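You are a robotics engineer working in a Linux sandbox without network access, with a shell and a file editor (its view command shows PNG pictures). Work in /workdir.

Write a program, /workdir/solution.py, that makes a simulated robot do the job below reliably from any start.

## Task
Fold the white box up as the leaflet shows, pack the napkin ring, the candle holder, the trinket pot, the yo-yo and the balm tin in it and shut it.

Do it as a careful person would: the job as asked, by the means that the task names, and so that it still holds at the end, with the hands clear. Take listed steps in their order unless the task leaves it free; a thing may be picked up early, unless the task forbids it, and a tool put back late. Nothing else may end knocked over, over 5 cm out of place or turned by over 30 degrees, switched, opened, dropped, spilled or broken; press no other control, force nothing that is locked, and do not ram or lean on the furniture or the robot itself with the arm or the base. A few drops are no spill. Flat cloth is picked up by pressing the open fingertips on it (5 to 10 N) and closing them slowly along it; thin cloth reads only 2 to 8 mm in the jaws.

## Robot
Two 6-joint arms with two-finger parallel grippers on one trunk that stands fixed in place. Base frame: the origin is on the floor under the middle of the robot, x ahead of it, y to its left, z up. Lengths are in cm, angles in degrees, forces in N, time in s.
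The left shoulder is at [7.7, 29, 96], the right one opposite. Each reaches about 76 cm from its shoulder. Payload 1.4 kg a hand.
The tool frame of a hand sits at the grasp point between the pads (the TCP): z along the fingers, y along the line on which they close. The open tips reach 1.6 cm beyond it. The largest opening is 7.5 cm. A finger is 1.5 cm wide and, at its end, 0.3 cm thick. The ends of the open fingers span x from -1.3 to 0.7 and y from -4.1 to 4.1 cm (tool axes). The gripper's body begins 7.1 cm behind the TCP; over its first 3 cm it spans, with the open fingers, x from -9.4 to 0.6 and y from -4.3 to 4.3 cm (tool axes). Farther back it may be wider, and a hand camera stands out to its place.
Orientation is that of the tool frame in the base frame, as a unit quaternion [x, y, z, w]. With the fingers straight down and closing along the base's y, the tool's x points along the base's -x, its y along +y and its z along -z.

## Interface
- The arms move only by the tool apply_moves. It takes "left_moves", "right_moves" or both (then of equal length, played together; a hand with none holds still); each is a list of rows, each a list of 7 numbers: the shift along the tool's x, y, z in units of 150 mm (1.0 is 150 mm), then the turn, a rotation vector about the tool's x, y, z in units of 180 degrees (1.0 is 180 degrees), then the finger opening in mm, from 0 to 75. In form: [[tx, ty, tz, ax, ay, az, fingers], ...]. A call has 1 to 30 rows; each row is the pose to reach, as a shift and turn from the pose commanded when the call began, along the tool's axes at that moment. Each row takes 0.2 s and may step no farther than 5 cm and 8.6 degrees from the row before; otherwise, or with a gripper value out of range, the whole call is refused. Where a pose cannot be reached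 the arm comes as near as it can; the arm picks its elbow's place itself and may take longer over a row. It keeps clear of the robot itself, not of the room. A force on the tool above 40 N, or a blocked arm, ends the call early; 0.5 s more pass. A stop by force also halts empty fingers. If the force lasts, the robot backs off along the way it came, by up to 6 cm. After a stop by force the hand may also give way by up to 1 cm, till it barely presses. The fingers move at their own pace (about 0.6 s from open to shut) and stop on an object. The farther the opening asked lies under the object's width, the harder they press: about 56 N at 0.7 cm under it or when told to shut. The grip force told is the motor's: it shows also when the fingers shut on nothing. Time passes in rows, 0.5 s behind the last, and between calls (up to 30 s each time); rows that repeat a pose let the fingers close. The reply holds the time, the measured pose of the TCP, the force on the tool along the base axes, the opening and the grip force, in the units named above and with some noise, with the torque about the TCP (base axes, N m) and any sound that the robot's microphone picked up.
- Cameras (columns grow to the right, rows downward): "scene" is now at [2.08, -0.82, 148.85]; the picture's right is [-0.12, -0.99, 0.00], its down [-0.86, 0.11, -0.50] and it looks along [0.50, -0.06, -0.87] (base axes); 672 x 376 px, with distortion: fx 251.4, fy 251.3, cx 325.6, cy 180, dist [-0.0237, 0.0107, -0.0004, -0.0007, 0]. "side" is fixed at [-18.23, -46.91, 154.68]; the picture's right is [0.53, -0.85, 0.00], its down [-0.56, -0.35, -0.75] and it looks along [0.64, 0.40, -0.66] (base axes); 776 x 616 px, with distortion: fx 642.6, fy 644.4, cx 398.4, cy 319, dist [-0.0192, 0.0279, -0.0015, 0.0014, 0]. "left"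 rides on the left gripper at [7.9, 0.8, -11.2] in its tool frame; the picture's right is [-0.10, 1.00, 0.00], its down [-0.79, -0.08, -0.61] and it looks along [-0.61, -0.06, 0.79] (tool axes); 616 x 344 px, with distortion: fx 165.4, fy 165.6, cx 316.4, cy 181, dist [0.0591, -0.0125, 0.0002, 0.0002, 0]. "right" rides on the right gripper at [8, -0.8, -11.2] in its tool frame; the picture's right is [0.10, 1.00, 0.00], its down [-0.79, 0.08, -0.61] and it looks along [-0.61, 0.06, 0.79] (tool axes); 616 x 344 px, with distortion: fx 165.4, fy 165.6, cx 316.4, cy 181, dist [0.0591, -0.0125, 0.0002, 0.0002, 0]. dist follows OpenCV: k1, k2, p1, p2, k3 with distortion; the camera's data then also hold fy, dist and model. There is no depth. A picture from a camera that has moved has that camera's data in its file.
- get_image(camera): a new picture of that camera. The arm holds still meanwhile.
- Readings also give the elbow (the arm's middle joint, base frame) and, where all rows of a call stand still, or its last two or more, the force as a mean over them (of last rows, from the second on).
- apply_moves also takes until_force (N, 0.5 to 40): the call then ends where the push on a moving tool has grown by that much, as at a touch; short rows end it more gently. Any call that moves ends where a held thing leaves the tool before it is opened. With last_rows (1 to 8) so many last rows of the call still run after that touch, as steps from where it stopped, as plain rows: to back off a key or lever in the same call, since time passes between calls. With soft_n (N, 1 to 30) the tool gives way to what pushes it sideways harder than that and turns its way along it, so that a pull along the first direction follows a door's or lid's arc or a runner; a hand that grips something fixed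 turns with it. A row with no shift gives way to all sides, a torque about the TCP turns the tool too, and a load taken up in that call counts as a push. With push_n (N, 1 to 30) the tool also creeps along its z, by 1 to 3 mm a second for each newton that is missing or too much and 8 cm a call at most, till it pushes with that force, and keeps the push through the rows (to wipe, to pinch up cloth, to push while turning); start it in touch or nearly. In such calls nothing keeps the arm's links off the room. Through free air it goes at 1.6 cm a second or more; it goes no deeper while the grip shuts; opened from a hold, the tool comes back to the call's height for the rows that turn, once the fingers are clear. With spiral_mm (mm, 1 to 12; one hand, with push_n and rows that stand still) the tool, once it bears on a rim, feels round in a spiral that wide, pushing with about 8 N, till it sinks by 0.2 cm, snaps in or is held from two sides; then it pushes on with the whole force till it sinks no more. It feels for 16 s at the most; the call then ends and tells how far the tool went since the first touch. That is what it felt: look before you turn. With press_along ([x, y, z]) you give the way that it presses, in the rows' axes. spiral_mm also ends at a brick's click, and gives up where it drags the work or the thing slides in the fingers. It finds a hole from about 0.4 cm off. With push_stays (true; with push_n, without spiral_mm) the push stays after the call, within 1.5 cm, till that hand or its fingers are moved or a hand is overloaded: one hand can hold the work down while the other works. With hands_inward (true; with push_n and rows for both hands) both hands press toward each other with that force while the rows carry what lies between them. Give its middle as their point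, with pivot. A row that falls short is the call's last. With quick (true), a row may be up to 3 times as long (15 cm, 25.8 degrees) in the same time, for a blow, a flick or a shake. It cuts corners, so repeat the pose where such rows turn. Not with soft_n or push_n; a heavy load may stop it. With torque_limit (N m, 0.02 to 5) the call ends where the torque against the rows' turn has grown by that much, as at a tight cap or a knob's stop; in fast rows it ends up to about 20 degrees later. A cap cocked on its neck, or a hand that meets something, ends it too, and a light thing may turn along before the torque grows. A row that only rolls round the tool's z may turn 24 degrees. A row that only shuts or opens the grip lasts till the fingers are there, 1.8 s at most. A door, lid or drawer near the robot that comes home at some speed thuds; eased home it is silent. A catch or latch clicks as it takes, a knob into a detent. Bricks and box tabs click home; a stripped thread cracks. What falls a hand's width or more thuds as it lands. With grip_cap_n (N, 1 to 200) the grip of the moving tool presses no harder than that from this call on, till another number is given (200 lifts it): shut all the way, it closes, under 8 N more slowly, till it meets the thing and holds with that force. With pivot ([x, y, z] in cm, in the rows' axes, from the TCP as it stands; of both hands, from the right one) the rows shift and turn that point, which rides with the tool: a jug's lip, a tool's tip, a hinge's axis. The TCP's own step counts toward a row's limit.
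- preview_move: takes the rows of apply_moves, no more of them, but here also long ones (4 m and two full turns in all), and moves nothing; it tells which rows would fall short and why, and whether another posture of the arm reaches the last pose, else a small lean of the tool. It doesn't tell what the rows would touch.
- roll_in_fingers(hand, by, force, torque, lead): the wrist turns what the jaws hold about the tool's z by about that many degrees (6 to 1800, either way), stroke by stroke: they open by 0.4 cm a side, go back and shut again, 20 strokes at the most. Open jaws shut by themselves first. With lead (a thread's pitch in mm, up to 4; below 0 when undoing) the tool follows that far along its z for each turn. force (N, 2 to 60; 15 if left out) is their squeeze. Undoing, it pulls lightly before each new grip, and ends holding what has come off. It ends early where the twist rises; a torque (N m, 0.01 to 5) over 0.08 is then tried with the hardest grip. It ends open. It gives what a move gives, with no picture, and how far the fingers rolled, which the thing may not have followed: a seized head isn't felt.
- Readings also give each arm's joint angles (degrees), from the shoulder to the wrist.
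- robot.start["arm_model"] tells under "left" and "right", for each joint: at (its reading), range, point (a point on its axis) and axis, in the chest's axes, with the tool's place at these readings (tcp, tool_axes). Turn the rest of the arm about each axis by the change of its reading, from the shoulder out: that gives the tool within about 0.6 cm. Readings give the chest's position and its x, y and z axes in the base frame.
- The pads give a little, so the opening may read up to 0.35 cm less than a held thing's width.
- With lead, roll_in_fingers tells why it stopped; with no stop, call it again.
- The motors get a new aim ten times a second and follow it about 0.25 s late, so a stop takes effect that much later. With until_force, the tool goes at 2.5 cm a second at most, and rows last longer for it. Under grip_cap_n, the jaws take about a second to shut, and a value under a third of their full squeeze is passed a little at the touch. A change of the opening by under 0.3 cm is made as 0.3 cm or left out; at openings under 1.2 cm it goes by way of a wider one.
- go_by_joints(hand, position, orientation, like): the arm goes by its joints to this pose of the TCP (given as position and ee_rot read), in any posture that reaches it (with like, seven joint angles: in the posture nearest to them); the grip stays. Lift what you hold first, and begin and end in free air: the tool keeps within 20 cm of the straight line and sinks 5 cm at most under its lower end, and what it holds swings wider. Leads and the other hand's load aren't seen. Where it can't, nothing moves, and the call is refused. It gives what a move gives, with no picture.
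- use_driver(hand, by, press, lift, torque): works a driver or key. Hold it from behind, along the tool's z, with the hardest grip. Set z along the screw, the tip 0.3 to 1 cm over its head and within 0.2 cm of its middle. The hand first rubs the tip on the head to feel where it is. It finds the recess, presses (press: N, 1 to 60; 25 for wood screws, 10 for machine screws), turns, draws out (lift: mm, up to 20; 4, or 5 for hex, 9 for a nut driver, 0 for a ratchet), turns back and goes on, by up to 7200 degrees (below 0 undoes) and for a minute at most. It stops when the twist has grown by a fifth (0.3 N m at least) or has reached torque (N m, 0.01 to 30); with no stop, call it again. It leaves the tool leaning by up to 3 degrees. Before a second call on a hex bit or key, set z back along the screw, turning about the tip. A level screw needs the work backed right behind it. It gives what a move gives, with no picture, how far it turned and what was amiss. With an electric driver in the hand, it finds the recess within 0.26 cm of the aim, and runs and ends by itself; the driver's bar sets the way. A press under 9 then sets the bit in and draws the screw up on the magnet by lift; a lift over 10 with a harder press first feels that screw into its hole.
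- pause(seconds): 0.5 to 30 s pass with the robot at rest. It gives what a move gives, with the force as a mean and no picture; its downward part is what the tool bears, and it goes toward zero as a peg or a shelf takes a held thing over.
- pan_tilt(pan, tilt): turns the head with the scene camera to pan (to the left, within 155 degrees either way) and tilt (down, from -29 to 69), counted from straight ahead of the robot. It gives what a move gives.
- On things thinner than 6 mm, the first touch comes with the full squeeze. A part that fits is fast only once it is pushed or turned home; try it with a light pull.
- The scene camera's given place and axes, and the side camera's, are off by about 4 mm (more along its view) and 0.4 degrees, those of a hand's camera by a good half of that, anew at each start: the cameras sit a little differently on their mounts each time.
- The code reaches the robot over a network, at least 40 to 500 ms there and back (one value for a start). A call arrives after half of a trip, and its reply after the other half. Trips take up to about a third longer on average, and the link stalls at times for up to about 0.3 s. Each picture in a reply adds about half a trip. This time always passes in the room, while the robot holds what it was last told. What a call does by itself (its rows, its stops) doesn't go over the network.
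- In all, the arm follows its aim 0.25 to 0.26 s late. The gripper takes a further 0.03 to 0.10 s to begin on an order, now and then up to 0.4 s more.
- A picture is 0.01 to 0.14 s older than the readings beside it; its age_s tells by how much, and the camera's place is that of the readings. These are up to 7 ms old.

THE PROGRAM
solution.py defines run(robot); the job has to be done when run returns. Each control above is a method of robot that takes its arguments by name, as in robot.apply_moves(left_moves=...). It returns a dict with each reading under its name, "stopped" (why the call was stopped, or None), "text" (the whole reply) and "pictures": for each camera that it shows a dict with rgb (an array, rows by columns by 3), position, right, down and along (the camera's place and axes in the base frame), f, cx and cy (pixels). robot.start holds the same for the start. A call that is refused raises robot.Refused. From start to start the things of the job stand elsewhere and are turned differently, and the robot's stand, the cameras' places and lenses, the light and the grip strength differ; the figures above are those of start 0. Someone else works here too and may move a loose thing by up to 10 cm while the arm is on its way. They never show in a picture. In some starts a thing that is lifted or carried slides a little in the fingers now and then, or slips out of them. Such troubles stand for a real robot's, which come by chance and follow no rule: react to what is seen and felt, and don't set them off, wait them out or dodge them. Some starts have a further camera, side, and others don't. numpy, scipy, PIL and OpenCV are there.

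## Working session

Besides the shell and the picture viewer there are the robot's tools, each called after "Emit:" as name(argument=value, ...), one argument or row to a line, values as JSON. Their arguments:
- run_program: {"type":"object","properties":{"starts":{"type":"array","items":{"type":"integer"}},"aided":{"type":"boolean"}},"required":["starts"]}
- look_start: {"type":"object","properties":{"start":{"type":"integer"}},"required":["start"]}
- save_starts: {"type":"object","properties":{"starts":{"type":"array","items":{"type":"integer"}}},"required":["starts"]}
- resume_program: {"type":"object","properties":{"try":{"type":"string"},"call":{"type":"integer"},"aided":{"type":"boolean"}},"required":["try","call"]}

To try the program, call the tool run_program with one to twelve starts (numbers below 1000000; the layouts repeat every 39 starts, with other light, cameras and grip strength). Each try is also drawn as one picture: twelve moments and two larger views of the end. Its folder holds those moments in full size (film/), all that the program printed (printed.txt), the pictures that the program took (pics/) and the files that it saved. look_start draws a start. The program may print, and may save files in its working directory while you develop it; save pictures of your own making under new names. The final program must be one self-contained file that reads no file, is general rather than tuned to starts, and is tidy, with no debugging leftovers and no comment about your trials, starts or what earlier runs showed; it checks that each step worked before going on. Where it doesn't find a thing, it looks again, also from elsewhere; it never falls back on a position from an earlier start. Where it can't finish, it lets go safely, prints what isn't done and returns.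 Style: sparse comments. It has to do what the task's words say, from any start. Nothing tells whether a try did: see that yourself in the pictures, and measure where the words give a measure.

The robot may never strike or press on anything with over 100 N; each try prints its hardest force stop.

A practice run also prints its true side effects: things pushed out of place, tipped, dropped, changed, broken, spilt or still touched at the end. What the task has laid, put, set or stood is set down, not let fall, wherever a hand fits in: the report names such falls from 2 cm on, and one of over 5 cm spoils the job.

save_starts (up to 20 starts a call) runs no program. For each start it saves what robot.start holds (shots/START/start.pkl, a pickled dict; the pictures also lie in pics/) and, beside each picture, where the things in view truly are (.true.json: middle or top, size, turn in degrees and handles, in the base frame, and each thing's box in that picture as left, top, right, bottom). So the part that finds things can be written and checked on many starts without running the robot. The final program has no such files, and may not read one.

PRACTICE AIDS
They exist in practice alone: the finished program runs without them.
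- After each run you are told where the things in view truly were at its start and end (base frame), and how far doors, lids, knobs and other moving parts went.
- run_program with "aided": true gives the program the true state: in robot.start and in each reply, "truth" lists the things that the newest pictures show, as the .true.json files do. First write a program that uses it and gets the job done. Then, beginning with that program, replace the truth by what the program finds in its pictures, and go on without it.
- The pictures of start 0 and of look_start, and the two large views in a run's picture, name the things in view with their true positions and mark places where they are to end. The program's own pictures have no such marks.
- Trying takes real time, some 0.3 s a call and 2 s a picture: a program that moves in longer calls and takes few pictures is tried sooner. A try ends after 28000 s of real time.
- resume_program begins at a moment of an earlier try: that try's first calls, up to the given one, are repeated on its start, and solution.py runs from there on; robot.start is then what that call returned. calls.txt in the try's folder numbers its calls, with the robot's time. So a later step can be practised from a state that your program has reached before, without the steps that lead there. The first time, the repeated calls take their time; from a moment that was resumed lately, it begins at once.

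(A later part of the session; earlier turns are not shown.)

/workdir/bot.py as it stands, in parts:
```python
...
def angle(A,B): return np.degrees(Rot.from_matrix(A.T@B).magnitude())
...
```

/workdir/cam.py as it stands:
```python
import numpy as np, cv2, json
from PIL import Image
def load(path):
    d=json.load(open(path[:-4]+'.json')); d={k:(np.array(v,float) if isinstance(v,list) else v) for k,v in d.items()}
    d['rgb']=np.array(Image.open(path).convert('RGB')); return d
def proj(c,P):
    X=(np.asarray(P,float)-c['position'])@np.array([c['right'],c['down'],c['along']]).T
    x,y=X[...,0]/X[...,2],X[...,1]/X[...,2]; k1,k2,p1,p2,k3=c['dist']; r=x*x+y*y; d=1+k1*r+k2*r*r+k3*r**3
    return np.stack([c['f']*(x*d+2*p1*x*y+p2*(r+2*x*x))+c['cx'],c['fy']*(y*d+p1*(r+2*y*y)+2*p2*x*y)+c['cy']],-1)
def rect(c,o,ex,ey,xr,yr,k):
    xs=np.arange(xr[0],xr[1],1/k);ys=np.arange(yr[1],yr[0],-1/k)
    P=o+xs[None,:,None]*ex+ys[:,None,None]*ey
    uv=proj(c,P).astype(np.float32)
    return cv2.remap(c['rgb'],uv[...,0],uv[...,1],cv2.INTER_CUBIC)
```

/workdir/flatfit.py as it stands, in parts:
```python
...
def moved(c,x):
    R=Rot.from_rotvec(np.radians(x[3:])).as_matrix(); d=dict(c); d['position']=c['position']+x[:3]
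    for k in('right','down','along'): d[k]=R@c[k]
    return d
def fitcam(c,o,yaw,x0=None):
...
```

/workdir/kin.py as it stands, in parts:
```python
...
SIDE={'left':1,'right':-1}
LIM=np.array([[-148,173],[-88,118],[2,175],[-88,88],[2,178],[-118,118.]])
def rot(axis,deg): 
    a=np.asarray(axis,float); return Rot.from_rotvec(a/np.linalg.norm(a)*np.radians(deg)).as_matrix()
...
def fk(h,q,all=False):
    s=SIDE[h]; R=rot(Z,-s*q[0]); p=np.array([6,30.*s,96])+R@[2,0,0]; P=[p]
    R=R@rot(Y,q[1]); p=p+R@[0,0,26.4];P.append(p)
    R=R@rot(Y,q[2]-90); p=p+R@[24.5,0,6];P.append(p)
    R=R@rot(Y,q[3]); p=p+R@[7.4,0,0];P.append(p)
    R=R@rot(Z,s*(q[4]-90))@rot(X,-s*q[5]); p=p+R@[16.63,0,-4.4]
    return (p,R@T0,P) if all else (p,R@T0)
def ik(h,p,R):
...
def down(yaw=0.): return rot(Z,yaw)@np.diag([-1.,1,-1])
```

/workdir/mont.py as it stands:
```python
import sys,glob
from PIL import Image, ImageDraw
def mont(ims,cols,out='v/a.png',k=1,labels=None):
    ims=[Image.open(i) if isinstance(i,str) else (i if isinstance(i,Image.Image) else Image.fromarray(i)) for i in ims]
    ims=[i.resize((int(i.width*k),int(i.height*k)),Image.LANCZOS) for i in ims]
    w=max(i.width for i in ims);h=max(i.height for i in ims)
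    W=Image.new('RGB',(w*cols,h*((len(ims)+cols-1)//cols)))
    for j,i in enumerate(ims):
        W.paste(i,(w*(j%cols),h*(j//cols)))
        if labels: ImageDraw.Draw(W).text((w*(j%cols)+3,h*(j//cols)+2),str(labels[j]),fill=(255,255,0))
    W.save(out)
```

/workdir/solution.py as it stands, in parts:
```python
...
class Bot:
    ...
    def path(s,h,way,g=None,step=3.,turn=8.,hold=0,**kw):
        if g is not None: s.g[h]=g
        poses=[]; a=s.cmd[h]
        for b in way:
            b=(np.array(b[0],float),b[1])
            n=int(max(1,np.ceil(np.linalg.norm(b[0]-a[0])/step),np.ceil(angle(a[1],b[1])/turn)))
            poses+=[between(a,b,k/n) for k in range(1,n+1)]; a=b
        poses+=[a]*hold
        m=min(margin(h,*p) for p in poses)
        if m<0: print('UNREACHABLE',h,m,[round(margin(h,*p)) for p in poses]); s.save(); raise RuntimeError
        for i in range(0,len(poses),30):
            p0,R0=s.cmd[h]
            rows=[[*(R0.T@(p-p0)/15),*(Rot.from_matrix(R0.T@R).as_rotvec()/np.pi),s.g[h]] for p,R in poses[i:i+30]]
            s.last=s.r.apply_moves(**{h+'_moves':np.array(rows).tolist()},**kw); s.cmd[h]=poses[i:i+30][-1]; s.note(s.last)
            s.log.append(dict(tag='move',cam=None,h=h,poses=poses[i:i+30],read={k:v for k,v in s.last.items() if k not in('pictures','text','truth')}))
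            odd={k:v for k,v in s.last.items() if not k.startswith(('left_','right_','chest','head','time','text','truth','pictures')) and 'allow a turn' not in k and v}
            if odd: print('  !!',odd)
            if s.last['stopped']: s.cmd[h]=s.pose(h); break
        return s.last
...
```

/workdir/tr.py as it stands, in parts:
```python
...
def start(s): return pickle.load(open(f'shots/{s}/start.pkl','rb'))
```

```bash
cd /workdir; cat > an2.py <<'E'
from flatfit import *
import os
np.set_printoptions(precision=2,suppress=True,linewidth=170)
def boxpose(T):
    T={t['name']:t for t in T}; loc={'white box':(0,0),'white box back wall':(0,10.47),'white box front wall':(0,-10.47),'white box inner wall':(0,-16.22),'white box left side':(-10.21,0),'white box right side':(10.21,0),'white box wall top':(0,-13.36),'white box left front ear':(-10.2,-10.5),'white box right front ear':(10.2,-10.5),'white box left back ear':(-10.2,10.42),'white box lid':(0,20.4)}
    a=np.array([loc[n] for n in loc if n in T]); b=np.array([T[n]['centre'][:2] for n in loc if n in T])
    za=(a-a.mean(0))@[1,1j]; zb=(b-b.mean(0))@[1,1j]; th=np.degrees(np.angle((zb*za.conj()).sum()))
    return np.r_[b.mean(0)-rot(Z,th)[:2,:2]@a.mean(0),74.3],th
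if __name__=='__main__':
  D={}
  for s in [18,22,28,1]:
    log=pickle.load(open(f'runs/006_start{s}/log.pkl','rb'))
    o,yaw=boxpose([t for e in log if e['cam'] for t in e['truth']])
    for h in SIDE:
        rows=[];x0=None;last=None
        for e in log:
            if e['tag']=='move' and e['h']==h: last=e
            if e['cam']!=h: continue
            c=e['pic']; best=None
            for st in [None,x0]:
                try: r=fitcam(c,o,yaw,st)
                except Exception as ex: continue
                if best is None or r[2]/(r[1]+.1)>best[2]/(best[1]+.1): best=r
            if best is None or best[1]>.2 or best[2]<150: continue
            x0=best[0]; d=moved(c,x0)
            qs=np.array([ik(h,*p) for p in last['poses']])
            rows.append(dict(c={k:v for k,v in c.items() if k!='rgb'},true={k:v for k,v in d.items() if k!='rgb'},dq=qs[-1]-qs[max(0,len(qs)-3)],read=e['read']))
        D[s,h]=rows; print(s,h,len(rows))
  pickle.dump(D,open('cal.pkl','wb'))
E
python3 an2.py; cat > an3.py <<'E'
exec(open('kin.py').read())
import pickle
from scipy.optimize import least_squares
np.set_printoptions(precision=2,suppress=True,linewidth=170)
D=pickle.load(open('cal.pkl','rb'))
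axes=lambda c:np.array([c['right'],c['down'],c['along']]).T
def orth(M): u,_,v=np.linalg.svd(M); return u@v
for (s,h),rows in D.items():
    if len(rows)<8: continue
    P=[(np.array(r['read'][h+'_position']),Rot.from_quat(r['read'][h+'_ee_rot']).as_matrix()) for r in rows]
    cp=np.mean([R.T@(r['c']['position']-p) for r,(p,R) in zip(rows,P)],0); cR=orth(np.mean([R.T@axes(r['c']) for r,(p,R) in zip(rows,P)],0))
    Q=[ik(h,r['c']['position']-orth(axes(r['c']))@cR.T@cp,orth(axes(r['c']))@cR.T) for r in rows]
    def res(x,mode):
        out=[]
        for r,q in zip(rows,Q):
            dq=x[:6].copy()
            _,_,J=fk(h,q,True); rr=[np.hypot(j[0]-6,j[1]-30*SIDE[h]) for j in J]
            if mode>=1: dq[1]+=x[12]*(rr[3]-rr[0]-30)/30; dq[2]+=x[13]*(rr[3]-rr[1]-22)/30; dq[3]+=x[14]*(rr[3]-rr[2])/7
            if mode>=2: dq+=x[15:21]*np.sign(r['dq'])
            p,R=fk(h,q+dq)
            if mode>=3: p=p+x[21:24]
            m=cp+x[6:9]; M=Rot.from_rotvec(np.radians(x[9:12])).as_matrix()@cR
            Rt=orth(axes(r['true']))@M.T; tip=r['true']['position']+Rt@([0,0,1.6]-m)
            out.append(np.r_[tip-p-R@[0,0,1.6],np.degrees(Rot.from_matrix(Rt@R.T).as_rotvec())*.3])
        return np.array(out)
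    for mode in range(4):
        x=least_squares(lambda x:np.r_[res(x,mode).ravel(),x[6:9]*.4,x[9:12]*.3,x[12:]*.02],np.zeros(24),loss='soft_l1',f_scale=.1).x
        r=res(x,mode); print(s,h,mode,'rms',np.sqrt((r**2).mean(0))/[1,1,1,.3,.3,.3],'q',x[:6],'cam',x[6:12],x[12:[12,15,21,24][mode]][-[0,3,6,3][mode]:])
print(cp,cR)
E
python3 an3.py
```

```text
18 left 22
18 right 22
22 left 22
22 right 22
28 left 22
28 right 22
1 left 22
1 right 16
18 left 0 rms [0.38 0.41 0.29 0.44 0.68 0.13] q [ 1.13 -2.54  4.05 -6.13  1.58  0.01] cam [ 0.1   0.12 -0.59 -0.51 -0.16 -0.04] []
18 left 1 rms [0.31 0.45 0.28 0.54 0.87 0.12] q [ 1.25 -3.13  4.27 -5.81  1.67  0.13] cam [ 0.07  0.1  -0.41 -0.52 -0.09 -0.04] [ 1.37 -0.23  0.01]
18 left 2 rms [0.3  0.44 0.28 0.47 0.88 0.17] q [ 1.25 -3.2   4.35 -5.82  1.71  0.12] cam [ 0.07  0.07 -0.38 -0.43 -0.12 -0.03] [ 0.05 -0.12 -0.14 -0.06 -0.22 -0.02]
18 left 3 rms [0.32 0.14 0.28 0.34 0.68 0.12] q [ 0.74 -0.23  0.13 -4.62  1.49 -0.3 ] cam [-0.01  0.03 -0.11 -0.46 -0.13 -0.01] [-1.81  0.28  0.11]
18 right 0 rms [0.13 0.2  0.1  0.25 0.26 0.25] q [-0.45  1.56 -1.96  2.69  1.56 -1.35] cam [ 0.15  0.29 -0.03 -0.3   0.05 -0.08] []
18 right 1 rms [0.11 0.19 0.1  0.31 0.17 0.25] q [-0.42  1.47 -2.05  2.67  1.54 -1.33] cam [ 0.19  0.27  0.06 -0.25  0.03 -0.08] [ 0.14 -0.91  0.78]
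18 right 2 rms [0.1  0.19 0.09 0.29 0.16 0.23] q [-0.38  1.51 -2.13  2.65  1.59 -1.29] cam [ 0.18  0.23  0.03 -0.28  0.   -0.07] [-0.08 -0.04  0.05  0.03 -0.06 -0.07]
18 right 3 rms [0.06 0.07 0.06 0.16 0.13 0.2 ] q [ 0.37  0.38 -0.05  2.02  1.74 -0.62] cam [ 0.17  0.21 -0.01 -0.15 -0.09 -0.07] [0.87 0.08 0.09]
22 left 0 rms [0.38 0.37 0.29 0.25 0.31 0.2 ] q [-1.3   1.63 -2.72  4.54 -1.2   0.99] cam [-0.36 -0.05  0.65  0.09  0.33  0.02] []
22 left 1 rms [0.16 0.41 0.21 0.31 0.47 0.21] q [-1.39  2.63 -3.1   3.83 -1.21  0.91] cam [-0.35 -0.05  0.34  0.16  0.4   0.02] [-1.59  0.75  0.98]
22 left 2 rms [0.18 0.34 0.2  0.25 0.45 0.28] q [-1.38  2.52 -3.17  4.15 -1.3   0.85] cam [-0.33 -0.04  0.43  0.07  0.27  0.01] [-0.27 -0.03  0.06 -0.02 -0.15 -0.19]
22 left 3 rms [0.05 0.08 0.05 0.17 0.17 0.14] q [-0.89 -0.72  0.18  4.06 -1.27  1.35] cam [-0.14 -0.08  0.21 -0.12  0.07  0.03] [ 1.59  0.07 -0.61]
22 right 0 rms [0.57 0.43 0.63 1.02 1.04 0.32] q [-1.62  2.83 -3.34  5.09 -0.3  -3.45] cam [-0.06  0.2  -0.02 -0.51 -0.43 -0.05] []
22 right 1 rms [0.56 0.43 0.6  1.03 1.01 0.32] q [-1.65  2.36 -3.32  5.01 -0.38 -3.47] cam [-0.04  0.21  0.1  -0.4  -0.46 -0.06] [ 0.82 -1.25  0.91]
22 right 2 rms [0.5  0.42 0.57 0.94 1.03 0.28] q [-1.78  2.29 -3.48  4.92 -0.39 -3.6 ] cam [-0.09  0.31  0.2  -0.49 -0.71 -0.07] [-0.18  0.11  0.2   0.33 -0.27 -0.08]
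22 right 3 rms [0.49 0.48 0.59 0.8  0.9  0.21] q [-0.42  0.03 -2.24  5.58  0.01 -2.36] cam [-0.08  0.2   0.1  -0.5  -0.56 -0.06] [ 1.06 -0.42 -0.88]
28 left 0 rms [0.2  0.23 0.19 0.23 0.27 0.13] q [-0.26  0.84 -1.23  2.16  0.92  1.89] cam [-0.28 -0.07  0.1  -0.   -0.02  0.02] []
28 left 1 rms [0.11 0.24 0.14 0.24 0.4  0.13] q [-0.23  0.95 -1.34  1.89  0.92  1.9 ] cam [-0.26 -0.03  0.09 -0.02 -0.03  0.01] [-0.73  0.43  0.87]
28 left 2 rms [0.1  0.18 0.13 0.23 0.4  0.2 ] q [-0.24  0.91 -1.4   2.02  0.88  1.86] cam [-0.21 -0.05  0.13 -0.04 -0.03  0.01] [-0.21 -0.03  0.03 -0.07 -0.08 -0.12]
28 left 3 rms [0.05 0.06 0.05 0.2  0.17 0.11] q [-0.06 -0.54  0.75  1.63  0.87  2.04] cam [-0.15 -0.04 -0.17 -0.08 -0.12  0.02] [ 1.02  0.05 -0.21]
28 right 0 rms [0.11 0.13 0.07 0.2  0.18 0.16] q [ 0.6   0.53 -0.91  1.47  3.48  2.4 ] cam [ 0.09 -0.02  0.02 -0.06  0.07  0.01] []
28 right 1 rms [0.1  0.12 0.08 0.19 0.13 0.16] q [ 0.61  0.41 -0.87  1.25  3.47  2.39] cam [ 0.11 -0.03  0.09 -0.05  0.05  0.01] [ 0.04 -0.45  0.75]
28 right 2 rms [0.09 0.1  0.06 0.14 0.1  0.14] q [ 0.65  0.5  -1.04  1.3   3.48  2.4 ] cam [ 0.1  -0.05 -0.    0.02 -0.    0.02] [-0.11 -0.07  0.01 -0.04 -0.17 -0.09]
28 right 3 rms [0.08 0.07 0.04 0.11 0.1  0.14] q [ 0.98  0.97 -0.34  0.38  3.62  2.67] cam [ 0.11 -0.04  0.03 -0.   -0.06  0.01] [ 0.31 -0.06  0.53]
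1 left 0 rms [0.32 0.5  0.24 0.58 0.29 0.31] q [-0.44  0.82 -1.52  3.04  1.88  3.75] cam [-0.17  0.03 -0.02  0.37  0.34 -0.01] []
1 left 1 rms [0.19 0.49 0.21 0.67 0.36 0.3 ] q [-0.77  0.85 -1.65  2.61  1.65  3.46] cam [-0.13 -0.07 -0.02  0.35  0.27  0.03] [-1.17  1.04  1.45]
1 left 2 rms [0.17 0.47 0.21 0.68 0.35 0.28] q [-1.    0.98 -1.74  2.51  1.5   3.27] cam [-0.06 -0.05 -0.04  0.28  0.23  0.02] [-0.29 -0.05  0.02  0.1   0.1  -0.25]
1 left 3 rms [0.08 0.08 0.06 0.51 0.22 0.23] q [ 0.38 -0.93  2.04  1.34  1.88  4.56] cam [ 0.05 -0.04 -0.46  0.31  0.07  0.02] [ 1.8  -0.01  0.06]
1 right 0 rms [0.16 0.35 0.62 1.13 0.77 0.33] q [-0.62 -0.3   1.79 -1.84 -2.44 -0.51] cam [-0.12  0.01 -0.16 -0.04 -0.61  0.01] []
1 right 1 rms [0.16 0.35 0.64 1.16 0.78 0.33] q [-0.57 -1.08  2.23 -2.05 -2.44 -0.45] cam [-0.14 -0.02 -0.06 -0.   -0.6   0.02] [ 1.05 -2.14  0.92]
1 right 2 rms [0.16 0.33 0.62 1.11 0.77 0.32] q [-0.46 -1.07  2.05 -1.88 -2.49 -0.41] cam [-0.12 -0.09 -0.02  0.08 -0.65  0.04] [-0.04  0.01  0.16 -0.04 -0.09 -0.06]
1 right 3 rms [0.16 0.37 0.62 1.09 0.74 0.32] q [-0.88 -0.47  1.41 -1.94 -2.57 -0.85] cam [-0.14 -0.08 -0.02  0.02 -0.56  0.04] [-0.43 -0.06  0.02]
[  8.    -0.79 -11.14] [[ 0.1  -0.79 -0.61]
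 [ 1.    0.08  0.06]
 [ 0.   -0.61  0.79]]
```

```bash
cd /workdir; cat >> kin.py <<'E'
def jacobian(h,q):
    p,R=fk(h,q); J=[]
    for d in np.eye(6)*.01:
        a,A=fk(h,q+d); J.append(np.r_[(a-p)/100,Rot.from_matrix(A@R.T).as_rotvec()]/np.radians(.01))
    return np.array(J).T
E
cat > an4.py <<'E'
exec(open('kin.py').read())
import pickle
np.set_printoptions(precision=2,suppress=True,linewidth=170)
for s in [18,22,28]:
  log=pickle.load(open(f'runs/006_start{s}/log.pkl','rb'))
  for h in SIDE:
    E=[];T=[]
    for e in log:
        if e['tag']!='move' or e['h']!=h: continue
        r=e['read'];q=ik(h,np.array(r[h+'_position']),Rot.from_quat(r[h+'_ee_rot']).as_matrix())
        E.append(np.radians(q-ik(h,*e['poses'][-1]))); T.append(jacobian(h,q).T@np.r_[r[h+'_wrist_force'],r[h+'_torque']])
    E=np.array(E);T=np.array(T)
    print(s,h,np.array([np.polyfit(E[:,j],T[:,j],1)[0] for j in range(6)]),np.array([np.corrcoef(E[:,j],T[:,j])[0,1] for j in range(6)]),'|tau|',abs(T).mean(0))
E
python3 an4.py; python3 -c "
from cam import *; from tr import *; from mont import *
ims=[]
for s in [1,2,3,18,4,0]:
    c=start(s)['pictures']['side']; im=(255*(c['rgb']/255.)**.55).astype(np.uint8)
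    for z in (89.3,85.3):
        P=np.array([[-8,-42,z],[18,-42,z],[18,42,z],[-8,42,z],[-8,-42,z]]); P=np.concatenate([np.linspace(a,b,20) for a,b in zip(P,P[1:])])
        cv2.polylines(im,[proj(c,P).round().astype(np.int32)],False,(255,0,0))
    ims.append(im)
mont(ims,3,k=.8)
"
```

```text
18 left [  1.28 -22.7   75.95  -9.8    2.36   1.44] [ 0.01 -0.29  0.48 -0.35  0.23  0.27] |tau| [0.27 0.35 1.02 0.65 0.13 0.1 ]
18 right [-14.6  -27.05  89.3  -28.45   2.89   1.84] [-0.1  -0.39  0.59 -0.56  0.25  0.28] |tau| [0.37 0.5  1.33 1.03 0.15 0.11]
22 left [ 38.79 -21.16 141.43 -22.61   1.72   2.72] [ 0.17 -0.22  0.62 -0.52  0.17  0.37] |tau| [0.34 0.46 1.17 0.84 0.15 0.1 ]
22 right [137.23 -10.84 115.85 -20.09  -1.09   2.  ] [ 0.46 -0.13  0.62 -0.42 -0.08  0.29] |tau| [0.34 0.48 1.2  0.97 0.18 0.1 ]
28 left [ 19.19 -31.6  168.64 -18.88  -0.88   2.12] [ 0.22 -0.42  0.76 -0.54 -0.08  0.49] |tau| [0.25 0.34 0.91 0.59 0.13 0.07]
28 right [-28.1   11.24  86.92 -14.76   6.44   0.26] [-0.13  0.12  0.46 -0.33  0.36  0.06] |tau| [0.29 0.55 1.1  0.78 0.21 0.08]
```

View /workdir/v/a.png

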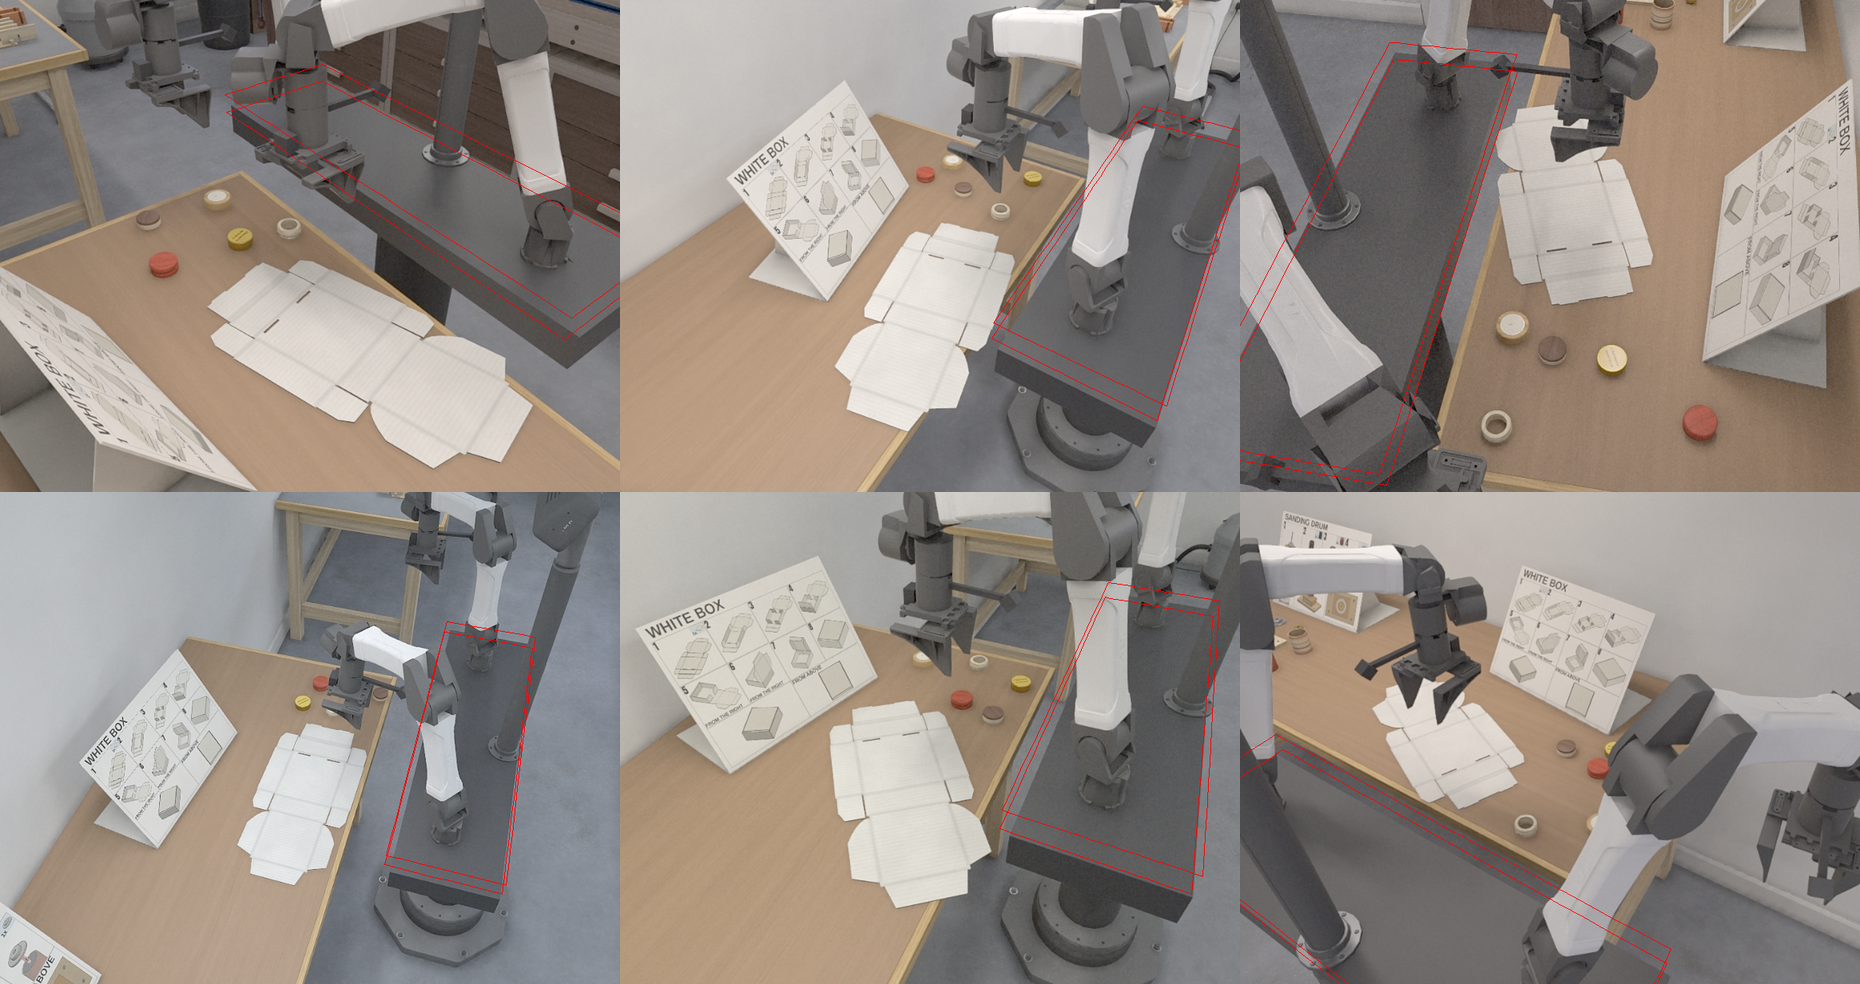

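```bash
cd /workdir
cat > arm.py <<'E'
import pickle, time, builtins
np.set_printoptions(precision=2,suppress=True,linewidth=170)
LOG=open('log.txt','w')
def log(*a): builtins.print(*a,file=LOG,flush=True)
TIP=np.array([0,0,1.6])
LAG=np.array([.05,.22,.22,.5,.4,.4])
STIFF=np.array([300,300,300,45,25,25.])
def between(a,b,t):
    return a[0]+(b[0]-a[0])*t, a[1]@Rot.from_rotvec(Rot.from_matrix(a[1].T@b[1]).as_rotvec()*t).as_matrix()
def angle(A,B): return np.degrees(Rot.from_matrix(A.T@B).magnitude())
class Arm:
    def __init__(s,bot,h,cal):
        s.bot=bot; s.h=h; s.off=np.array(cal[:6]); s.shift=np.array(cal[6:9]); s.cmd=s.read(); s.lead=np.zeros(6); s.trim=np.zeros(6)
        s.g=min(75.,10*bot.last[h+'_width']); s.aim=s.pose(); s.q=s.joints(*s.aim); s.F=np.zeros(3)
    def read(s): return ik(s.h,np.array(s.bot.last[s.h+'_position']),Rot.from_quat(s.bot.last[s.h+'_ee_rot']).as_matrix())
    def pose(s,q=None):
        p,R=fk(s.h,(s.read() if q is None else q)+s.off); return p+R@TIP+s.shift,R
    def joints(s,p,R):
        q=ik(s.h,p-R@TIP-s.shift,R)
        if q is None or min((q-s.off-LIM[:,0]).min(),(LIM[:,1]-q+s.off).min())<0: log('UNREACHABLE',s.h,p,q); s.bot.save(); raise RuntimeError('unreachable')
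        return q-s.off
    def plan(s,way,step=3.,turn=7.,hold=0,F=None,g=None):
        poses=[]; a=s.aim
        for b in way:
            b=(np.array(b[0],float),b[1])
            n=int(max(1,np.ceil(np.linalg.norm(b[0]-a[0])/step),np.ceil(angle(a[1],b[1])/turn)))
            poses+=[between(a,b,k/n) for k in range(1,n+1)]; a=b
        poses+=[a]*hold; s.aim=a; rows=[]; F0=s.F; s.F=F0 if F is None else np.array(F,float)
        if g is not None: s.g=g
        for k,p in enumerate(poses):
            q=s.joints(*p); s.lead=np.clip(s.lead+(q-s.q)*3,-LAG,LAG); s.q=q
            f=F0+(s.F-F0)*min(1,(k+1)/max(1,len(poses)-hold/2))
            rows.append(q+s.lead+s.trim+(np.degrees(jacobian(s.h,q)[:3].T@f/STIFF) if f.any() else 0))
        return rows
    def path(s,way,step=3.,turn=7.,hold=0,F=None,g=None,**kw): return s.bot.play({s:s.plan(way,step,turn,hold,F,g)},**kw)
    def go(s,p=None,R=None,**kw): return s.path([(s.aim[0] if p is None else p,s.aim[1] if R is None else R)],**kw)
    def show(s,tag='',o=0):
        p,R=s.pose(); c,C=s.aim
        log(f"{s.bot.last['time_s']:6.1f} {tag} {s.h} aim",c-o,'err',p-c,'dq',s.read()-s.q,'F',s.bot.last[s.h+'_wrist_force'],'w',s.bot.last[s.h+'_width'])
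class Bot:
    def __init__(s,robot,cal):
        s.r=robot; s.last=robot.start; s.rec=[]; s.T={}; s.note(robot.start); s.n=0
        s.L,s.R=Arm(s,'left',cal['left']),Arm(s,'right',cal['right'])
    def note(s,r):
        for t in r.get('truth',[]): s.T[t['name'].replace('white box ','')]=t
    def pic(s,c,tag=''):
        r=s.r.get_image(camera=c); s.note(r); p=r['pictures'][c]; s.n+=1
        s.rec.append(dict(tag=tag,cam=c,pic=p,read={k:v for k,v in s.last.items() if k not in('pictures','text','truth')},truth=r.get('truth')))
        return p
    def save(s): pickle.dump(s.rec,open('log.pkl','wb'))
    def play(s,plans,**kw):
        n=max(map(len,plans.values()))
        plans={a:r+r[-1:]*(n-len(r)) for a,r in plans.items()}
        for i in range(0,n,30):
            arg={}
            for a,qs in plans.items():
                p0,R0=fk(a.h,a.cmd); P=[fk(a.h,q) for q in qs[i:i+30]]; a.cmd=qs[i:i+30][-1]
                arg[a.h+'_moves']=np.array([[*(R0.T@(p-p0)/15),*(Rot.from_matrix(R0.T@R).as_rotvec()/np.pi),a.g] for p,R in P]).tolist()
            s.last=s.r.apply_moves(**arg,**kw); s.note(s.last); s.n+=1
            for a in plans: s.rec.append(dict(tag='move',cam=None,h=a.h,cmd=a.cmd,read={k:v for k,v in s.last.items() if k not in('pictures','text','truth')}))
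            odd={k:v for k,v in s.last.items() if not k.startswith(('left_','right_','chest','head','time','text','truth','pictures','stop')) and 'allow a turn' not in k and v}
            if odd or s.last['stopped']: log('  !!',odd,s.last['stopped'])
            if s.last['stopped']:
                for a in plans: a.cmd=a.q=a.read(); a.aim=a.pose()
                break
        return s.last
    def wait(s,t): s.last=s.r.pause(seconds=t); s.note(s.last); s.n+=1
    def angles(s,tag=''):
        b=s.T['white box']
        log('   ',f'#{s.n}',tag,b['centre'],b['yaw'],'tilt',b['tilt'],{''.join(w[0] for w in k.split()) if k!='lid' else k:t['now'] for k,t in s.T.items() if 'now' in t and abs(t['now'])>.5})
    def box(s):
        loc={'white box':(0,0),'back wall':(0,10.47),'front wall':(0,-10.47)}
        b=s.T['white box']; return np.array([*b['centre'][:2],74.]),rot(Z,b['yaw'])
E
cat > an5.py <<'E'
exec(open('an3.py').read().split('for (s,h)')[0])
out={}
for (s,h),rows in D.items():
    P=[(np.array(r['read'][h+'_position']),Rot.from_quat(r['read'][h+'_ee_rot']).as_matrix()) for r in rows]
    cp=np.mean([R.T@(r['c']['position']-p) for r,(p,R) in zip(rows,P)],0); cR=orth(np.mean([R.T@axes(r['c']) for r,(p,R) in zip(rows,P)],0))
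    Q=[ik(h,r['c']['position']-orth(axes(r['c']))@cR.T@cp,orth(axes(r['c']))@cR.T) for r in rows]
    def res(x):
        o=[]
        for r,q in zip(rows,Q):
            p,R=fk(h,q+x[:6]); p=p+x[6:9]; m=cp+x[9:12]; M=Rot.from_rotvec(np.radians(x[12:15])).as_matrix()@cR
            Rt=orth(axes(r['true']))@M.T; tip=r['true']['position']+Rt@([0,0,1.6]-m)
            o.append(np.r_[tip-p-R@[0,0,1.6],np.degrees(Rot.from_matrix(Rt@R.T).as_rotvec())*.3])
        return np.array(o)
    x=least_squares(lambda x:np.r_[res(x).ravel(),x[9:12]*.4,x[12:]*.3],np.zeros(15),loss='soft_l1',f_scale=.1).x
    x=least_squares(lambda x:np.r_[res(x).ravel(),x[9:12]*.4,x[12:]*.3],x,loss='cauchy',f_scale=.1).x
    print(s,h,np.median(abs(res(x)),0)*1.5,x); out.setdefault(s,{})[h]=x.round(3).tolist()
print(cp,cR)
open('cals.py','w').write('CAL='+repr(out)+'\n')
E
python3 an5.py; cat > mk.sh <<'E'
#!/bin/bash
cat kin.py arm.py cals.py "$@" > solution.py
E
cat > last.sh <<'E'
#!/bin/bash
d=$(ls -d runs/* | sort -V | tail -1); echo $d; cat $d/log.txt
E
cat > e4.py <<'E'
def run(robot):
    b=Bot(robot,CAL[18]); L,R=b.L,b.R; c=np.array([43.16,14.33,74.0]); V=np.array([0,0,1.])
    for p,M in [([50,-2,74],rot(Z,35)@rot(Y,-40)@down(0)),([33,-8,74],rot(Z,35)@rot(X,30)@rot(Y,-15)@down(0))]:
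        p=np.array(p,float); p[1]-=3
        R.path([(p+V*9,M),(p+V*1.5,M)],g=0,hold=1); R.show()
        R.go(p+V*.2,step=.4); R.show()
        for f in (4,8,12,16,20,10,0):
            R.go(p,F=[0,0,-f],hold=3); R.show(f); log('      tau',jacobian('right',R.read()).T@np.r_[b.last['right_wrist_force'],b.last['right_torque']],'e',R.read()-R.cmd)
        R.go(p+V*9)
    RL=rot(Y,-20)@down(0)
    L.go(c+[14,3,12],RL,g=0)
    RR=rot(Z,60)@rot(Y,-40)@down(0)
    R.path([(c+[-4,-20,14],RR),(c+[-3,-4,4],RR),(c+[-3,-4,1.5],RR)],hold=1); R.show('',c)
    R.go(c+[-3,-4,.5],step=.4); R.go(F=[0,0,-14],hold=4); R.show('',c); b.pic('side'); b.angles()
    c,_=b.box()
    L.go(c+[14.5,3,1.5],hold=1); L.show('',c)
    L.go(c+[14.5,3,0],step=.4,F=[0,0,-2]); L.show('',c); b.pic('left')
    L.go(c+[12.9,3,0],step=.4); L.show('',c); b.pic('left'); b.angles()
    def arc(a,r): return c+[7.65+r*np.cos(np.radians(a))+.4,3,r*np.sin(np.radians(a))],RL
    for a in [10,20,30,45,60,75,90]:
        L.path([arc(a,4.6)],step=.3,F=[0,0,0]); L.show(a,c); b.angles()
        if a in(10,30,60): b.pic('left')
    for a in [90,110,130,150]:
        L.path([arc(x,3.8) for x in range(70,a+1,10)],step=.8); L.show(a,c); b.angles('in')
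        L.path([arc(x,4.5) for x in range(a,30,-10)],step=.8); b.angles('out')
        b.wait(5); b.angles('later')
    b.pic('side')
    b.save()
E
./mk.sh e4.py
```

```text
18 left [0.07 0.05 0.09 0.06 0.04 0.03] [ 0.74 -0.24  0.03 -4.43  1.47 -0.3  -1.82  0.25  0.04 -0.01  0.03 -0.15 -0.5  -0.1  -0.01]
18 right [0.06 0.04 0.09 0.04 0.06 0.07] [ 0.24  0.75 -0.23  2.08  1.64 -0.75  0.79  0.08  0.12  0.16  0.25 -0.06 -0.1  -0.05 -0.05]
22 left [0.06 0.08 0.04 0.05 0.05 0.07] [-0.73 -0.11  0.44  3.46 -1.08  1.53  1.63  0.14 -0.39 -0.1  -0.07  0.04  0.05  0.11  0.02]
22 right [0.17 0.18 0.32 0.07 0.09 0.05] [-0.22  1.94 -0.99  3.74  0.01 -2.26  1.25 -0.33  0.13 -0.05  0.05 -0.14 -0.36 -0.52 -0.02]
28 left [0.04 0.07 0.06 0.06 0.07 0.04] [-0.02 -0.25  0.91  1.3   0.95  2.1   1.04  0.04 -0.09 -0.15 -0.03 -0.24 -0.02 -0.12  0.01]
28 right [0.1  0.09 0.06 0.05 0.06 0.06] [ 0.87  0.19  0.17  0.85  3.57  2.61  0.41  0.14  0.17  0.11 -0.02 -0.02 -0.05 -0.02  0.01]
1 left [0.08 0.08 0.06 0.22 0.06 0.06] [ 0.4  -0.66  2.19  1.02  1.77  4.61  1.81  0.02  0.21  0.07 -0.08 -0.49  0.17  0.02  0.03]
1 right [0.05 0.08 0.11 0.05 0.07 0.04] [-1.18  0.37  0.72 -1.69 -2.58 -1.05 -0.59 -0.06  0.02 -0.11 -0.   -0.12 -0.08 -0.5   0.  ]
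[  8.    -0.79 -11.14] [[ 0.1  -0.79 -0.61]
 [ 1.    0.08  0.06]
 [ 0.   -0.61  0.79]]
```

Emit:
run_program(
  starts=[18],
  aided=true,
)

```text
start 18: the program ran to its end; ended at 113 s after 53 calls; force stops 0; side effects: gift box is still touched; picture: runs/007_start18/film.png
truly, at the start (base frame, cm): white box middle [43.2, 14.3, 74.1], turned 0.0 degrees; napkin ring middle [43.9, -11.1, 75.0], turned 19.0 degrees; white box inside top [43.2, 14.5, 74.3], turned 0.0 degrees; candle holder middle [39.9, -19.8, 75.0], turned 83.0 degrees; trinket pot middle [32.2, -21.1, 75.1], turned 50.0 degrees; yo-yo middle [50.5, -20.5, 75.1], turned 174.0 degrees; balm tin middle [53.4, -11.1, 74.9], turned 50.0 degrees; white box left front ear middle [32.9, 3.9, 74.1], turned to -0.0 degrees (shut 90.0, open 0.0); white box left side middle [33.0, 14.4, 74.1], turned to -0.0 degrees (shut 90.0, open 0.0); white box front wall middle [43.1, 3.8, 74.1], turned to -0.0 degrees (shut 90.0, open 0.0); white box wall top middle [43.1, 1.0, 74.1], turned to -0.0 degrees (shut 90.0, open 0.0); white box inner wall middle [43.1, -1.9, 74.1], turned to -0.0 degrees (shut 90.0, open 0.0); white box left back ear middle [33.0, 24.8, 74.1], turned to 0.0 degrees (shut 90.0, open 0.0); white box back wall middle [43.2, 24.8, 74.1], turned to -0.0 degrees (shut 90.0, open 0.0); white box right front ear middle [53.3, 3.8, 74.1], turned to -0.0 degrees (shut 90.0, open 0.0); white box right side middle [53.4, 14.3, 74.1], turned to -0.0 degrees (shut 90.0, open 0.0)
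truly, at the end (base frame, cm): white box middle [43.5, 14.7, 74.1], turned 0.0 degrees; white box inside top [43.5, 14.9, 74.3], turned 0.0 degrees; trinket pot middle [32.2, -21.1, 75.1], turned 50.0 degrees; yo-yo middle [50.5, -20.5, 75.1], turned 174.0 degrees; balm tin middle [53.4, -11.1, 74.9], turned 50.0 degrees; white box right side middle [53.7, 14.6, 74.2], turned to 0.4 degrees (shut 90.0, open 0.0); white box front wall middle [43.4, 4.2, 74.2], turned to 0.0 degrees (shut 90.0, open 0.0); white box left side middle [33.3, 14.7, 74.2], turned to 0.0 degrees (shut 90.0, open 0.0); white box left front ear middle [33.2, 4.2, 74.2], turned to 0.0 degrees (shut 90.0, open 0.0); white box right back ear middle [53.7, 25.1, 74.2], turned to 0.0 degrees (shut 90.0, open 0.0); white box wall top middle [43.4, 1.3, 74.2], turned to -0.0 degrees (shut 90.0, open 0.0); white box inner wall middle [43.4, -1.5, 74.2], turned to -0.0 degrees (shut 90.0, open 0.0); white box right front ear middle [53.6, 4.1, 74.2], turned to -0.0 degrees (shut 90.0, open 0.0); white box back wall middle [43.5, 25.2, 74.1], turned to 0.0 degrees (shut 90.0, open 0.0); white box left back ear middle [33.3, 25.1, 74.2], turned to 0.0 degrees (shut 90.0, open 0.0); white box right lid wing middle [52.7, 35.4, 74.2], turned to -0.0 degrees (shut 90.0, open 0.0)
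truly, parts that move: white box left front ear turns from 90 (shut) to 0 (open) degrees: -0 at the start, -0 to -0 on the way, 0 at the end; white box left side turns from 90 (shut) to 0 (open) degrees: -0 at the start, -0 to -0 on the way, 0 at the end; white box front wall turns from 90 (shut) to 0 (open) degrees: -0 at the start, -0 to -0 on the way, 0 at the end; white box wall top turns from 90 (shut) to 0 (open) degrees: -0 at the start, -0 to -0 on the way, -0 at the end; white box inner wall turns from 90 (shut) to 0 (open) degrees: -0 at the start, -0 to -0 on the way, -0 at the end; white box left back ear turns from 90 (shut) to 0 (open) degrees: 0 at the start, 0 to 0 on the way, 0 at the end; white box back wall turns from 90 (shut) to 0 (open) degrees: -0 at the start, -0 to -0 on the way, 0 at the end; white box right front ear turns from 90 (shut) to 0 (open) degrees: -0 at the start, -0 to -0 on the way, -0 at the end
```

```bash
cd /workdir; ./last.sh
```

```text
runs/007_start18
   5.3  right aim [50.  -5.  75.5] err [-0.17  0.07  0.1 ] dq [ 0.09 -0.19 -0.31  1.01 -0.16  0.22] F [-0.3, -0.6, 3.2] w 0.0
   7.0  right aim [50.  -5.  74.2] err [-0.31 -0.09 -0.01] dq [ 0.04 -0.33  0.32  0.53 -0.05  0.24] F [-1.6, -0.1, 5.0] w 0.0
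   8.6 4 right aim [50. -5. 74.] err [-0.38 -0.05  0.03] dq [ 0.12 -0.43  0.32  0.75 -0.06  0.21] F [-9.9, -5.5, 15.6] w 0.0
      tau [ 0.11 -5.06 -0.08  0.45 -0.26  0.12] e [ 0.07 -1.02 -0.13  0.59 -0.54  0.49]
  10.3 8 right aim [50. -5. 74.] err [-0.44 -0.11 -0.08] dq [ 0.08 -0.36  0.54  0.46 -0.08  0.18] F [-8.0, -5.6, 20.4] w 0.0
      tau [-0.43 -7.51 -2.   -0.39 -0.08  0.07] e [ 0.03 -1.31 -0.13 -0.36 -0.66  0.47]
  11.9 12 right aim [50. -5. 74.] err [-0.51 -0.05 -0.18] dq [ 0.15 -0.25  0.7   0.14 -0.2   0.13] F [-12.9, -8.1, 28.6] w 0.0
      tau [ -0.24 -10.31  -2.26  -0.34  -0.24   0.07] e [ 0.1  -1.56 -0.21 -1.34 -0.86  0.44]
  13.5 16 right aim [50. -5. 74.] err [-0.56 -0.17 -0.41] dq [ 0.1   0.08  0.4   0.64 -0.05  0.19] F [-12.8, -7.7, 29.5] w 0.0
      tau [ -0.12 -10.72  -2.55  -0.42  -0.27   0.1 ] e [ 0.05 -1.6  -0.74 -1.49 -0.8   0.51]
  15.2 20 right aim [50. -5. 74.] err [-0.71 -0.31 -0.75] dq [ 0.01  0.45  0.5   0.56 -0.16  0.19] F [-14.0, -7.9, 30.5] w 0.0
      tau [  0.02 -10.87  -2.28  -0.27  -0.35   0.19] e [-0.04 -1.59 -0.86 -2.24 -1.    0.51]
  16.8 10 right aim [50. -5. 74.] err [-0.43 -0.15 -0.14] dq [ 0.02 -0.24  0.33  0.76 -0.18  0.14] F [-13.0, -7.4, 26.1] w 0.0
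      tau [ 0.03 -9.2  -1.65 -0.05 -0.27  0.11] e [-0.03 -1.37 -0.46 -0.39 -0.8   0.44]
  18.6 0 right aim [50. -5. 74.] err [-0.28 -0.1   0.09] dq [-0.02 -0.41 -0.    1.15 -0.14  0.21] F [-7.7, -4.2, 12.1] w 0.0
      tau [ 0.07 -3.89 -0.03  0.4  -0.14  0.09] e [-0.07 -0.63 -0.22  1.65 -0.54  0.48]
  23.1  right aim [ 33.  -11.   75.5] err [ 0.   -0.14 -0.07] dq [-0.06  0.13 -0.16  0.34  0.34 -0.04] F [0.5, -0.1, 2.5] w 0.0
  24.8  right aim [ 33.  -11.   74.2] err [-0.06 -0.24 -0.08] dq [-0.19 -0.03  0.16  0.16  0.3  -0.31] F [-0.6, 1.1, 2.0] w 0.0
  26.4 4 right aim [ 33. -11.  74.] err [-0.2  -0.09  0.05] dq [-0.28 -0.15  0.42 -0.03 -0.55 -0.36] F [3.8, -2.9, 10.3] w 0.0
      tau [-1.49 -3.43 -2.5  -0.41 -0.2   0.14] e [-0.23 -0.6   0.09  0.48 -0.94  0.24]
  28.0 8 right aim [ 33. -11.  74.] err [-0.2  -0.14 -0.  ] dq [-0.31 -0.04  0.35  0.06 -0.46 -0.33] F [-1.6, -3.5, 12.9] w 0.0
      tau [-0.62 -3.23 -0.75  0.66 -0.74  0.22] e [-0.26 -0.71 -0.09  0.58 -1.63  0.49]
  29.7 12 right aim [ 33. -11.  74.] err [-0.22 -0.17 -0.05] dq [-0.34  0.08  0.3   0.15 -0.44 -0.37] F [4.3, -6.0, 16.4] w 0.0
      tau [-2.32 -5.08 -3.13 -0.23 -0.39  0.13] e [-0.29 -0.82 -0.27  0.69 -2.4   0.65]
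  31.3 16 right aim [ 33. -11.  74.] err [-0.22 -0.19 -0.12] dq [-0.37  0.13  0.45 -0.17 -0.43 -0.37] F [5.0, -4.7, 19.9] w 0.0
      tau [-2.18 -6.3  -4.07 -0.43 -0.73  0.3 ] e [-0.32 -0.99 -0.22  0.38 -3.19  0.86]
  33.0 20 right aim [ 33. -11.  74.] err [-0.33 -0.23 -0.17] dq [-0.46  0.38  0.28  0.25 -0.6  -0.36] F [4.0, -6.9, 23.7] w 0.0
      tau [-2.53 -7.07 -3.88 -0.02 -0.99  0.32] e [-0.41 -0.98 -0.51  0.82 -4.15  1.08]
  34.7 10 right aim [ 33. -11.  74.] err [-0.2  -0.17 -0.04] dq [-0.51  0.22  0.15  0.28 -0.73 -0.35] F [4.9, -4.8, 13.8] w 0.0
      tau [-2.19 -4.54 -3.18 -0.47 -0.34  0.15] e [-0.46 -0.56 -0.36  0.81 -2.3   0.57]
  36.3 0 right aim [ 33. -11.  74.] err [-0.19 -0.04  0.06] dq [-0.16 -0.04  0.13  0.3  -0.44 -0.18] F [-0.4, -5.1, 6.7] w 0.0
      tau [-1.28 -1.53 -0.1   0.5   0.03  0.01] e [-0.11 -0.26 -0.09  0.8  -0.04  0.22]
  44.9  right aim [-3.  -4.   1.5] err [-0.24 -0.07  0.1 ] dq [ 0.14 -0.42  0.44  0.14  0.03  0.22] F [-0.6, -0.6, 2.7] w 0.0
  48.3  right aim [-3.  -4.   0.5] err [-0.17 -0.01 -0.26] dq [ 0.12  0.15  0.68 -1.07  0.04  0.28] F [-5.6, -5.5, 22.4] w 0.0
    #25  [43.3, 14.4, 74.1] 0.0 tilt 0 {}
  50.7  left aim [14.5  3.   1.5] err [-0.24 -0.06 -0.05] dq [ 0.12  0.13 -0.26  0.72  0.06  0.28] F [-7.2, 0.5, 1.9] w 0.0
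  52.4  left aim [14.5  3.   0. ] err [-0.34  0.02  0.07] dq [ 0.07 -0.35  0.42  0.51  0.01  0.  ] F [-0.5, 0.1, 7.9] w 0.0
  54.7  left aim [12.9  3.   0. ] err [ 1.06 -0.22  0.21] dq [-0.02  0.06 -0.11 -2.33  0.1  -0.06] F [7.8, -1.4, 2.3] w 0.0
    #30  [43.3, 14.5, 74.1] 0.0 tilt 0 {}
  56.6 10 left aim [12.58  3.    0.8 ] err [ 1.01 -0.2   0.07] dq [ 0.03 -0.15  0.7  -3.12  0.31  0.18] F [10.0, -1.8, -3.2] w 0.0
    #31  [43.3, 14.5, 74.1] 0.0 tilt 0 {'rs': 5.3}
  58.7 20 left aim [12.37  3.    1.57] err [-0.14  0.12 -0.21] dq [ 0.06 -0.15  0.79 -0.56  0.46  0.16] F [7.2, -1.1, -2.7] w 0.0
    #33  [43.3, 14.5, 74.1] 0.0 tilt 0 {}
  60.2 30 left aim [12.03  3.    2.3 ] err [-0.16  0.11 -0.26] dq [ 0.08 -0.13  0.88 -0.66  0.44  0.07] F [7.2, -1.3, -2.6] w 0.0
    #34  [43.3, 14.5, 74.1] 0.0 tilt 0 {}
  62.5 45 left aim [11.3   3.    3.25] err [ 0.17  0.08 -0.18] dq [-0.03  0.58 -0.69  0.16  0.3   0.09] F [7.4, -1.8, -1.4] w 0.0
    #36  [43.3, 14.5, 74.1] 0.0 tilt 0 {}
  64.3 60 left aim [10.35  3.    3.98] err [-0.12  0.05 -0.36] dq [ 0.1   0.44 -0.03  0.01  0.28 -0.22] F [7.3, -1.0, -1.5] w 0.0
    #37  [43.3, 14.5, 74.1] 0.0 tilt 0 {}
  66.7 75 left aim [9.24 3.   4.44] err [-0.11  0.05 -0.22] dq [ 0.04  0.29 -0.06  0.15  0.14 -0.14] F [6.5, -1.9, -1.5] w 0.0
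    #39  [43.3, 14.5, 74.1] 0.0 tilt 0 {}
  68.6 90 left aim [8.05 3.   4.6 ] err [-0.07  0.   -0.28] dq [ 0.02  0.54 -0.38  0.29 -0.05 -0.24] F [6.5, -1.7, -1.0] w 0.0
    #40  [43.4, 14.6, 74.1] 0.0 tilt 0 {}
  70.4 90 left aim [8.05 3.   3.8 ] err [-0.29 -0.02 -0.26] dq [0.14 0.21 0.16 0.23 0.08 0.09] F [5.6, -0.4, -0.9] w 0.0
    #41 in [43.4, 14.6, 74.1] 0.0 tilt 0 {}
    #42 out [43.4, 14.6, 74.1] 0.0 tilt 0 {}
    #43 later [43.4, 14.6, 74.1] 0.0 tilt 0 {}
  80.6 110 left aim [6.75 3.   3.57] err [-0.34 -0.05 -0.11] dq [ 0.14 -0.05  0.27  0.34 -0.08  0.01] F [6.6, -1.6, -1.8] w 0.0
    #44 in [43.4, 14.6, 74.1] 0.0 tilt 0 {}
    #45 out [43.4, 14.6, 74.1] 0.0 tilt 0 {}
    #46 later [43.4, 14.6, 74.1] 0.0 tilt 0 {}
  91.5 130 left aim [5.61 3.   2.91] err [-0.26  0.11 -0.1 ] dq [-0.09 -0.01  0.17  0.37 -0.14  0.02] F [6.1, -1.4, -1.3] w 0.0
    #47 in [43.4, 14.6, 74.1] 0.0 tilt 0 {}
    #48 out [43.4, 14.6, 74.1] 0.0 tilt 0 {}
    #49 later [43.4, 14.7, 74.1] 0.0 tilt 0 {}
 103.2 150 left aim [4.76 3.   1.9 ] err [-0.24  0.15 -0.21] dq [-0.16  0.22  0.03  0.38 -0.25 -0.26] F [5.3, -1.6, -2.3] w 0.0
    #50 in [43.5, 14.7, 74.1] 0.0 tilt 0 {}
    #51 out [43.5, 14.7, 74.1] 0.0 tilt 0 {}
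    #52 later [43.5, 14.7, 74.1] 0.0 tilt 0 {}
```

```bash
cd /workdir; ls runs/007_start18/pics | grep png | tr '\n' ' '; python3 -c "
from mont import *
import glob
f=sorted(glob.glob('runs/007_start18/pics/*_left.png'))[1:4]
s=sorted(glob.glob('runs/007_start18/pics/*_side.png'))[1]
mont([Image.open(x).crop((255,110,375,200)).resize((600,450),Image.LANCZOS) for x in f]+[Image.open(s).crop((250,150,550,375)).resize((600,450),Image.LANCZOS)],2)"
```

```text
000_left.png 000_right.png 000_scene.png 000_side.png 032_side.png 036_left.png 038_left.png 041_left.png 044_left.png 048_left.png 070_side.png 
```

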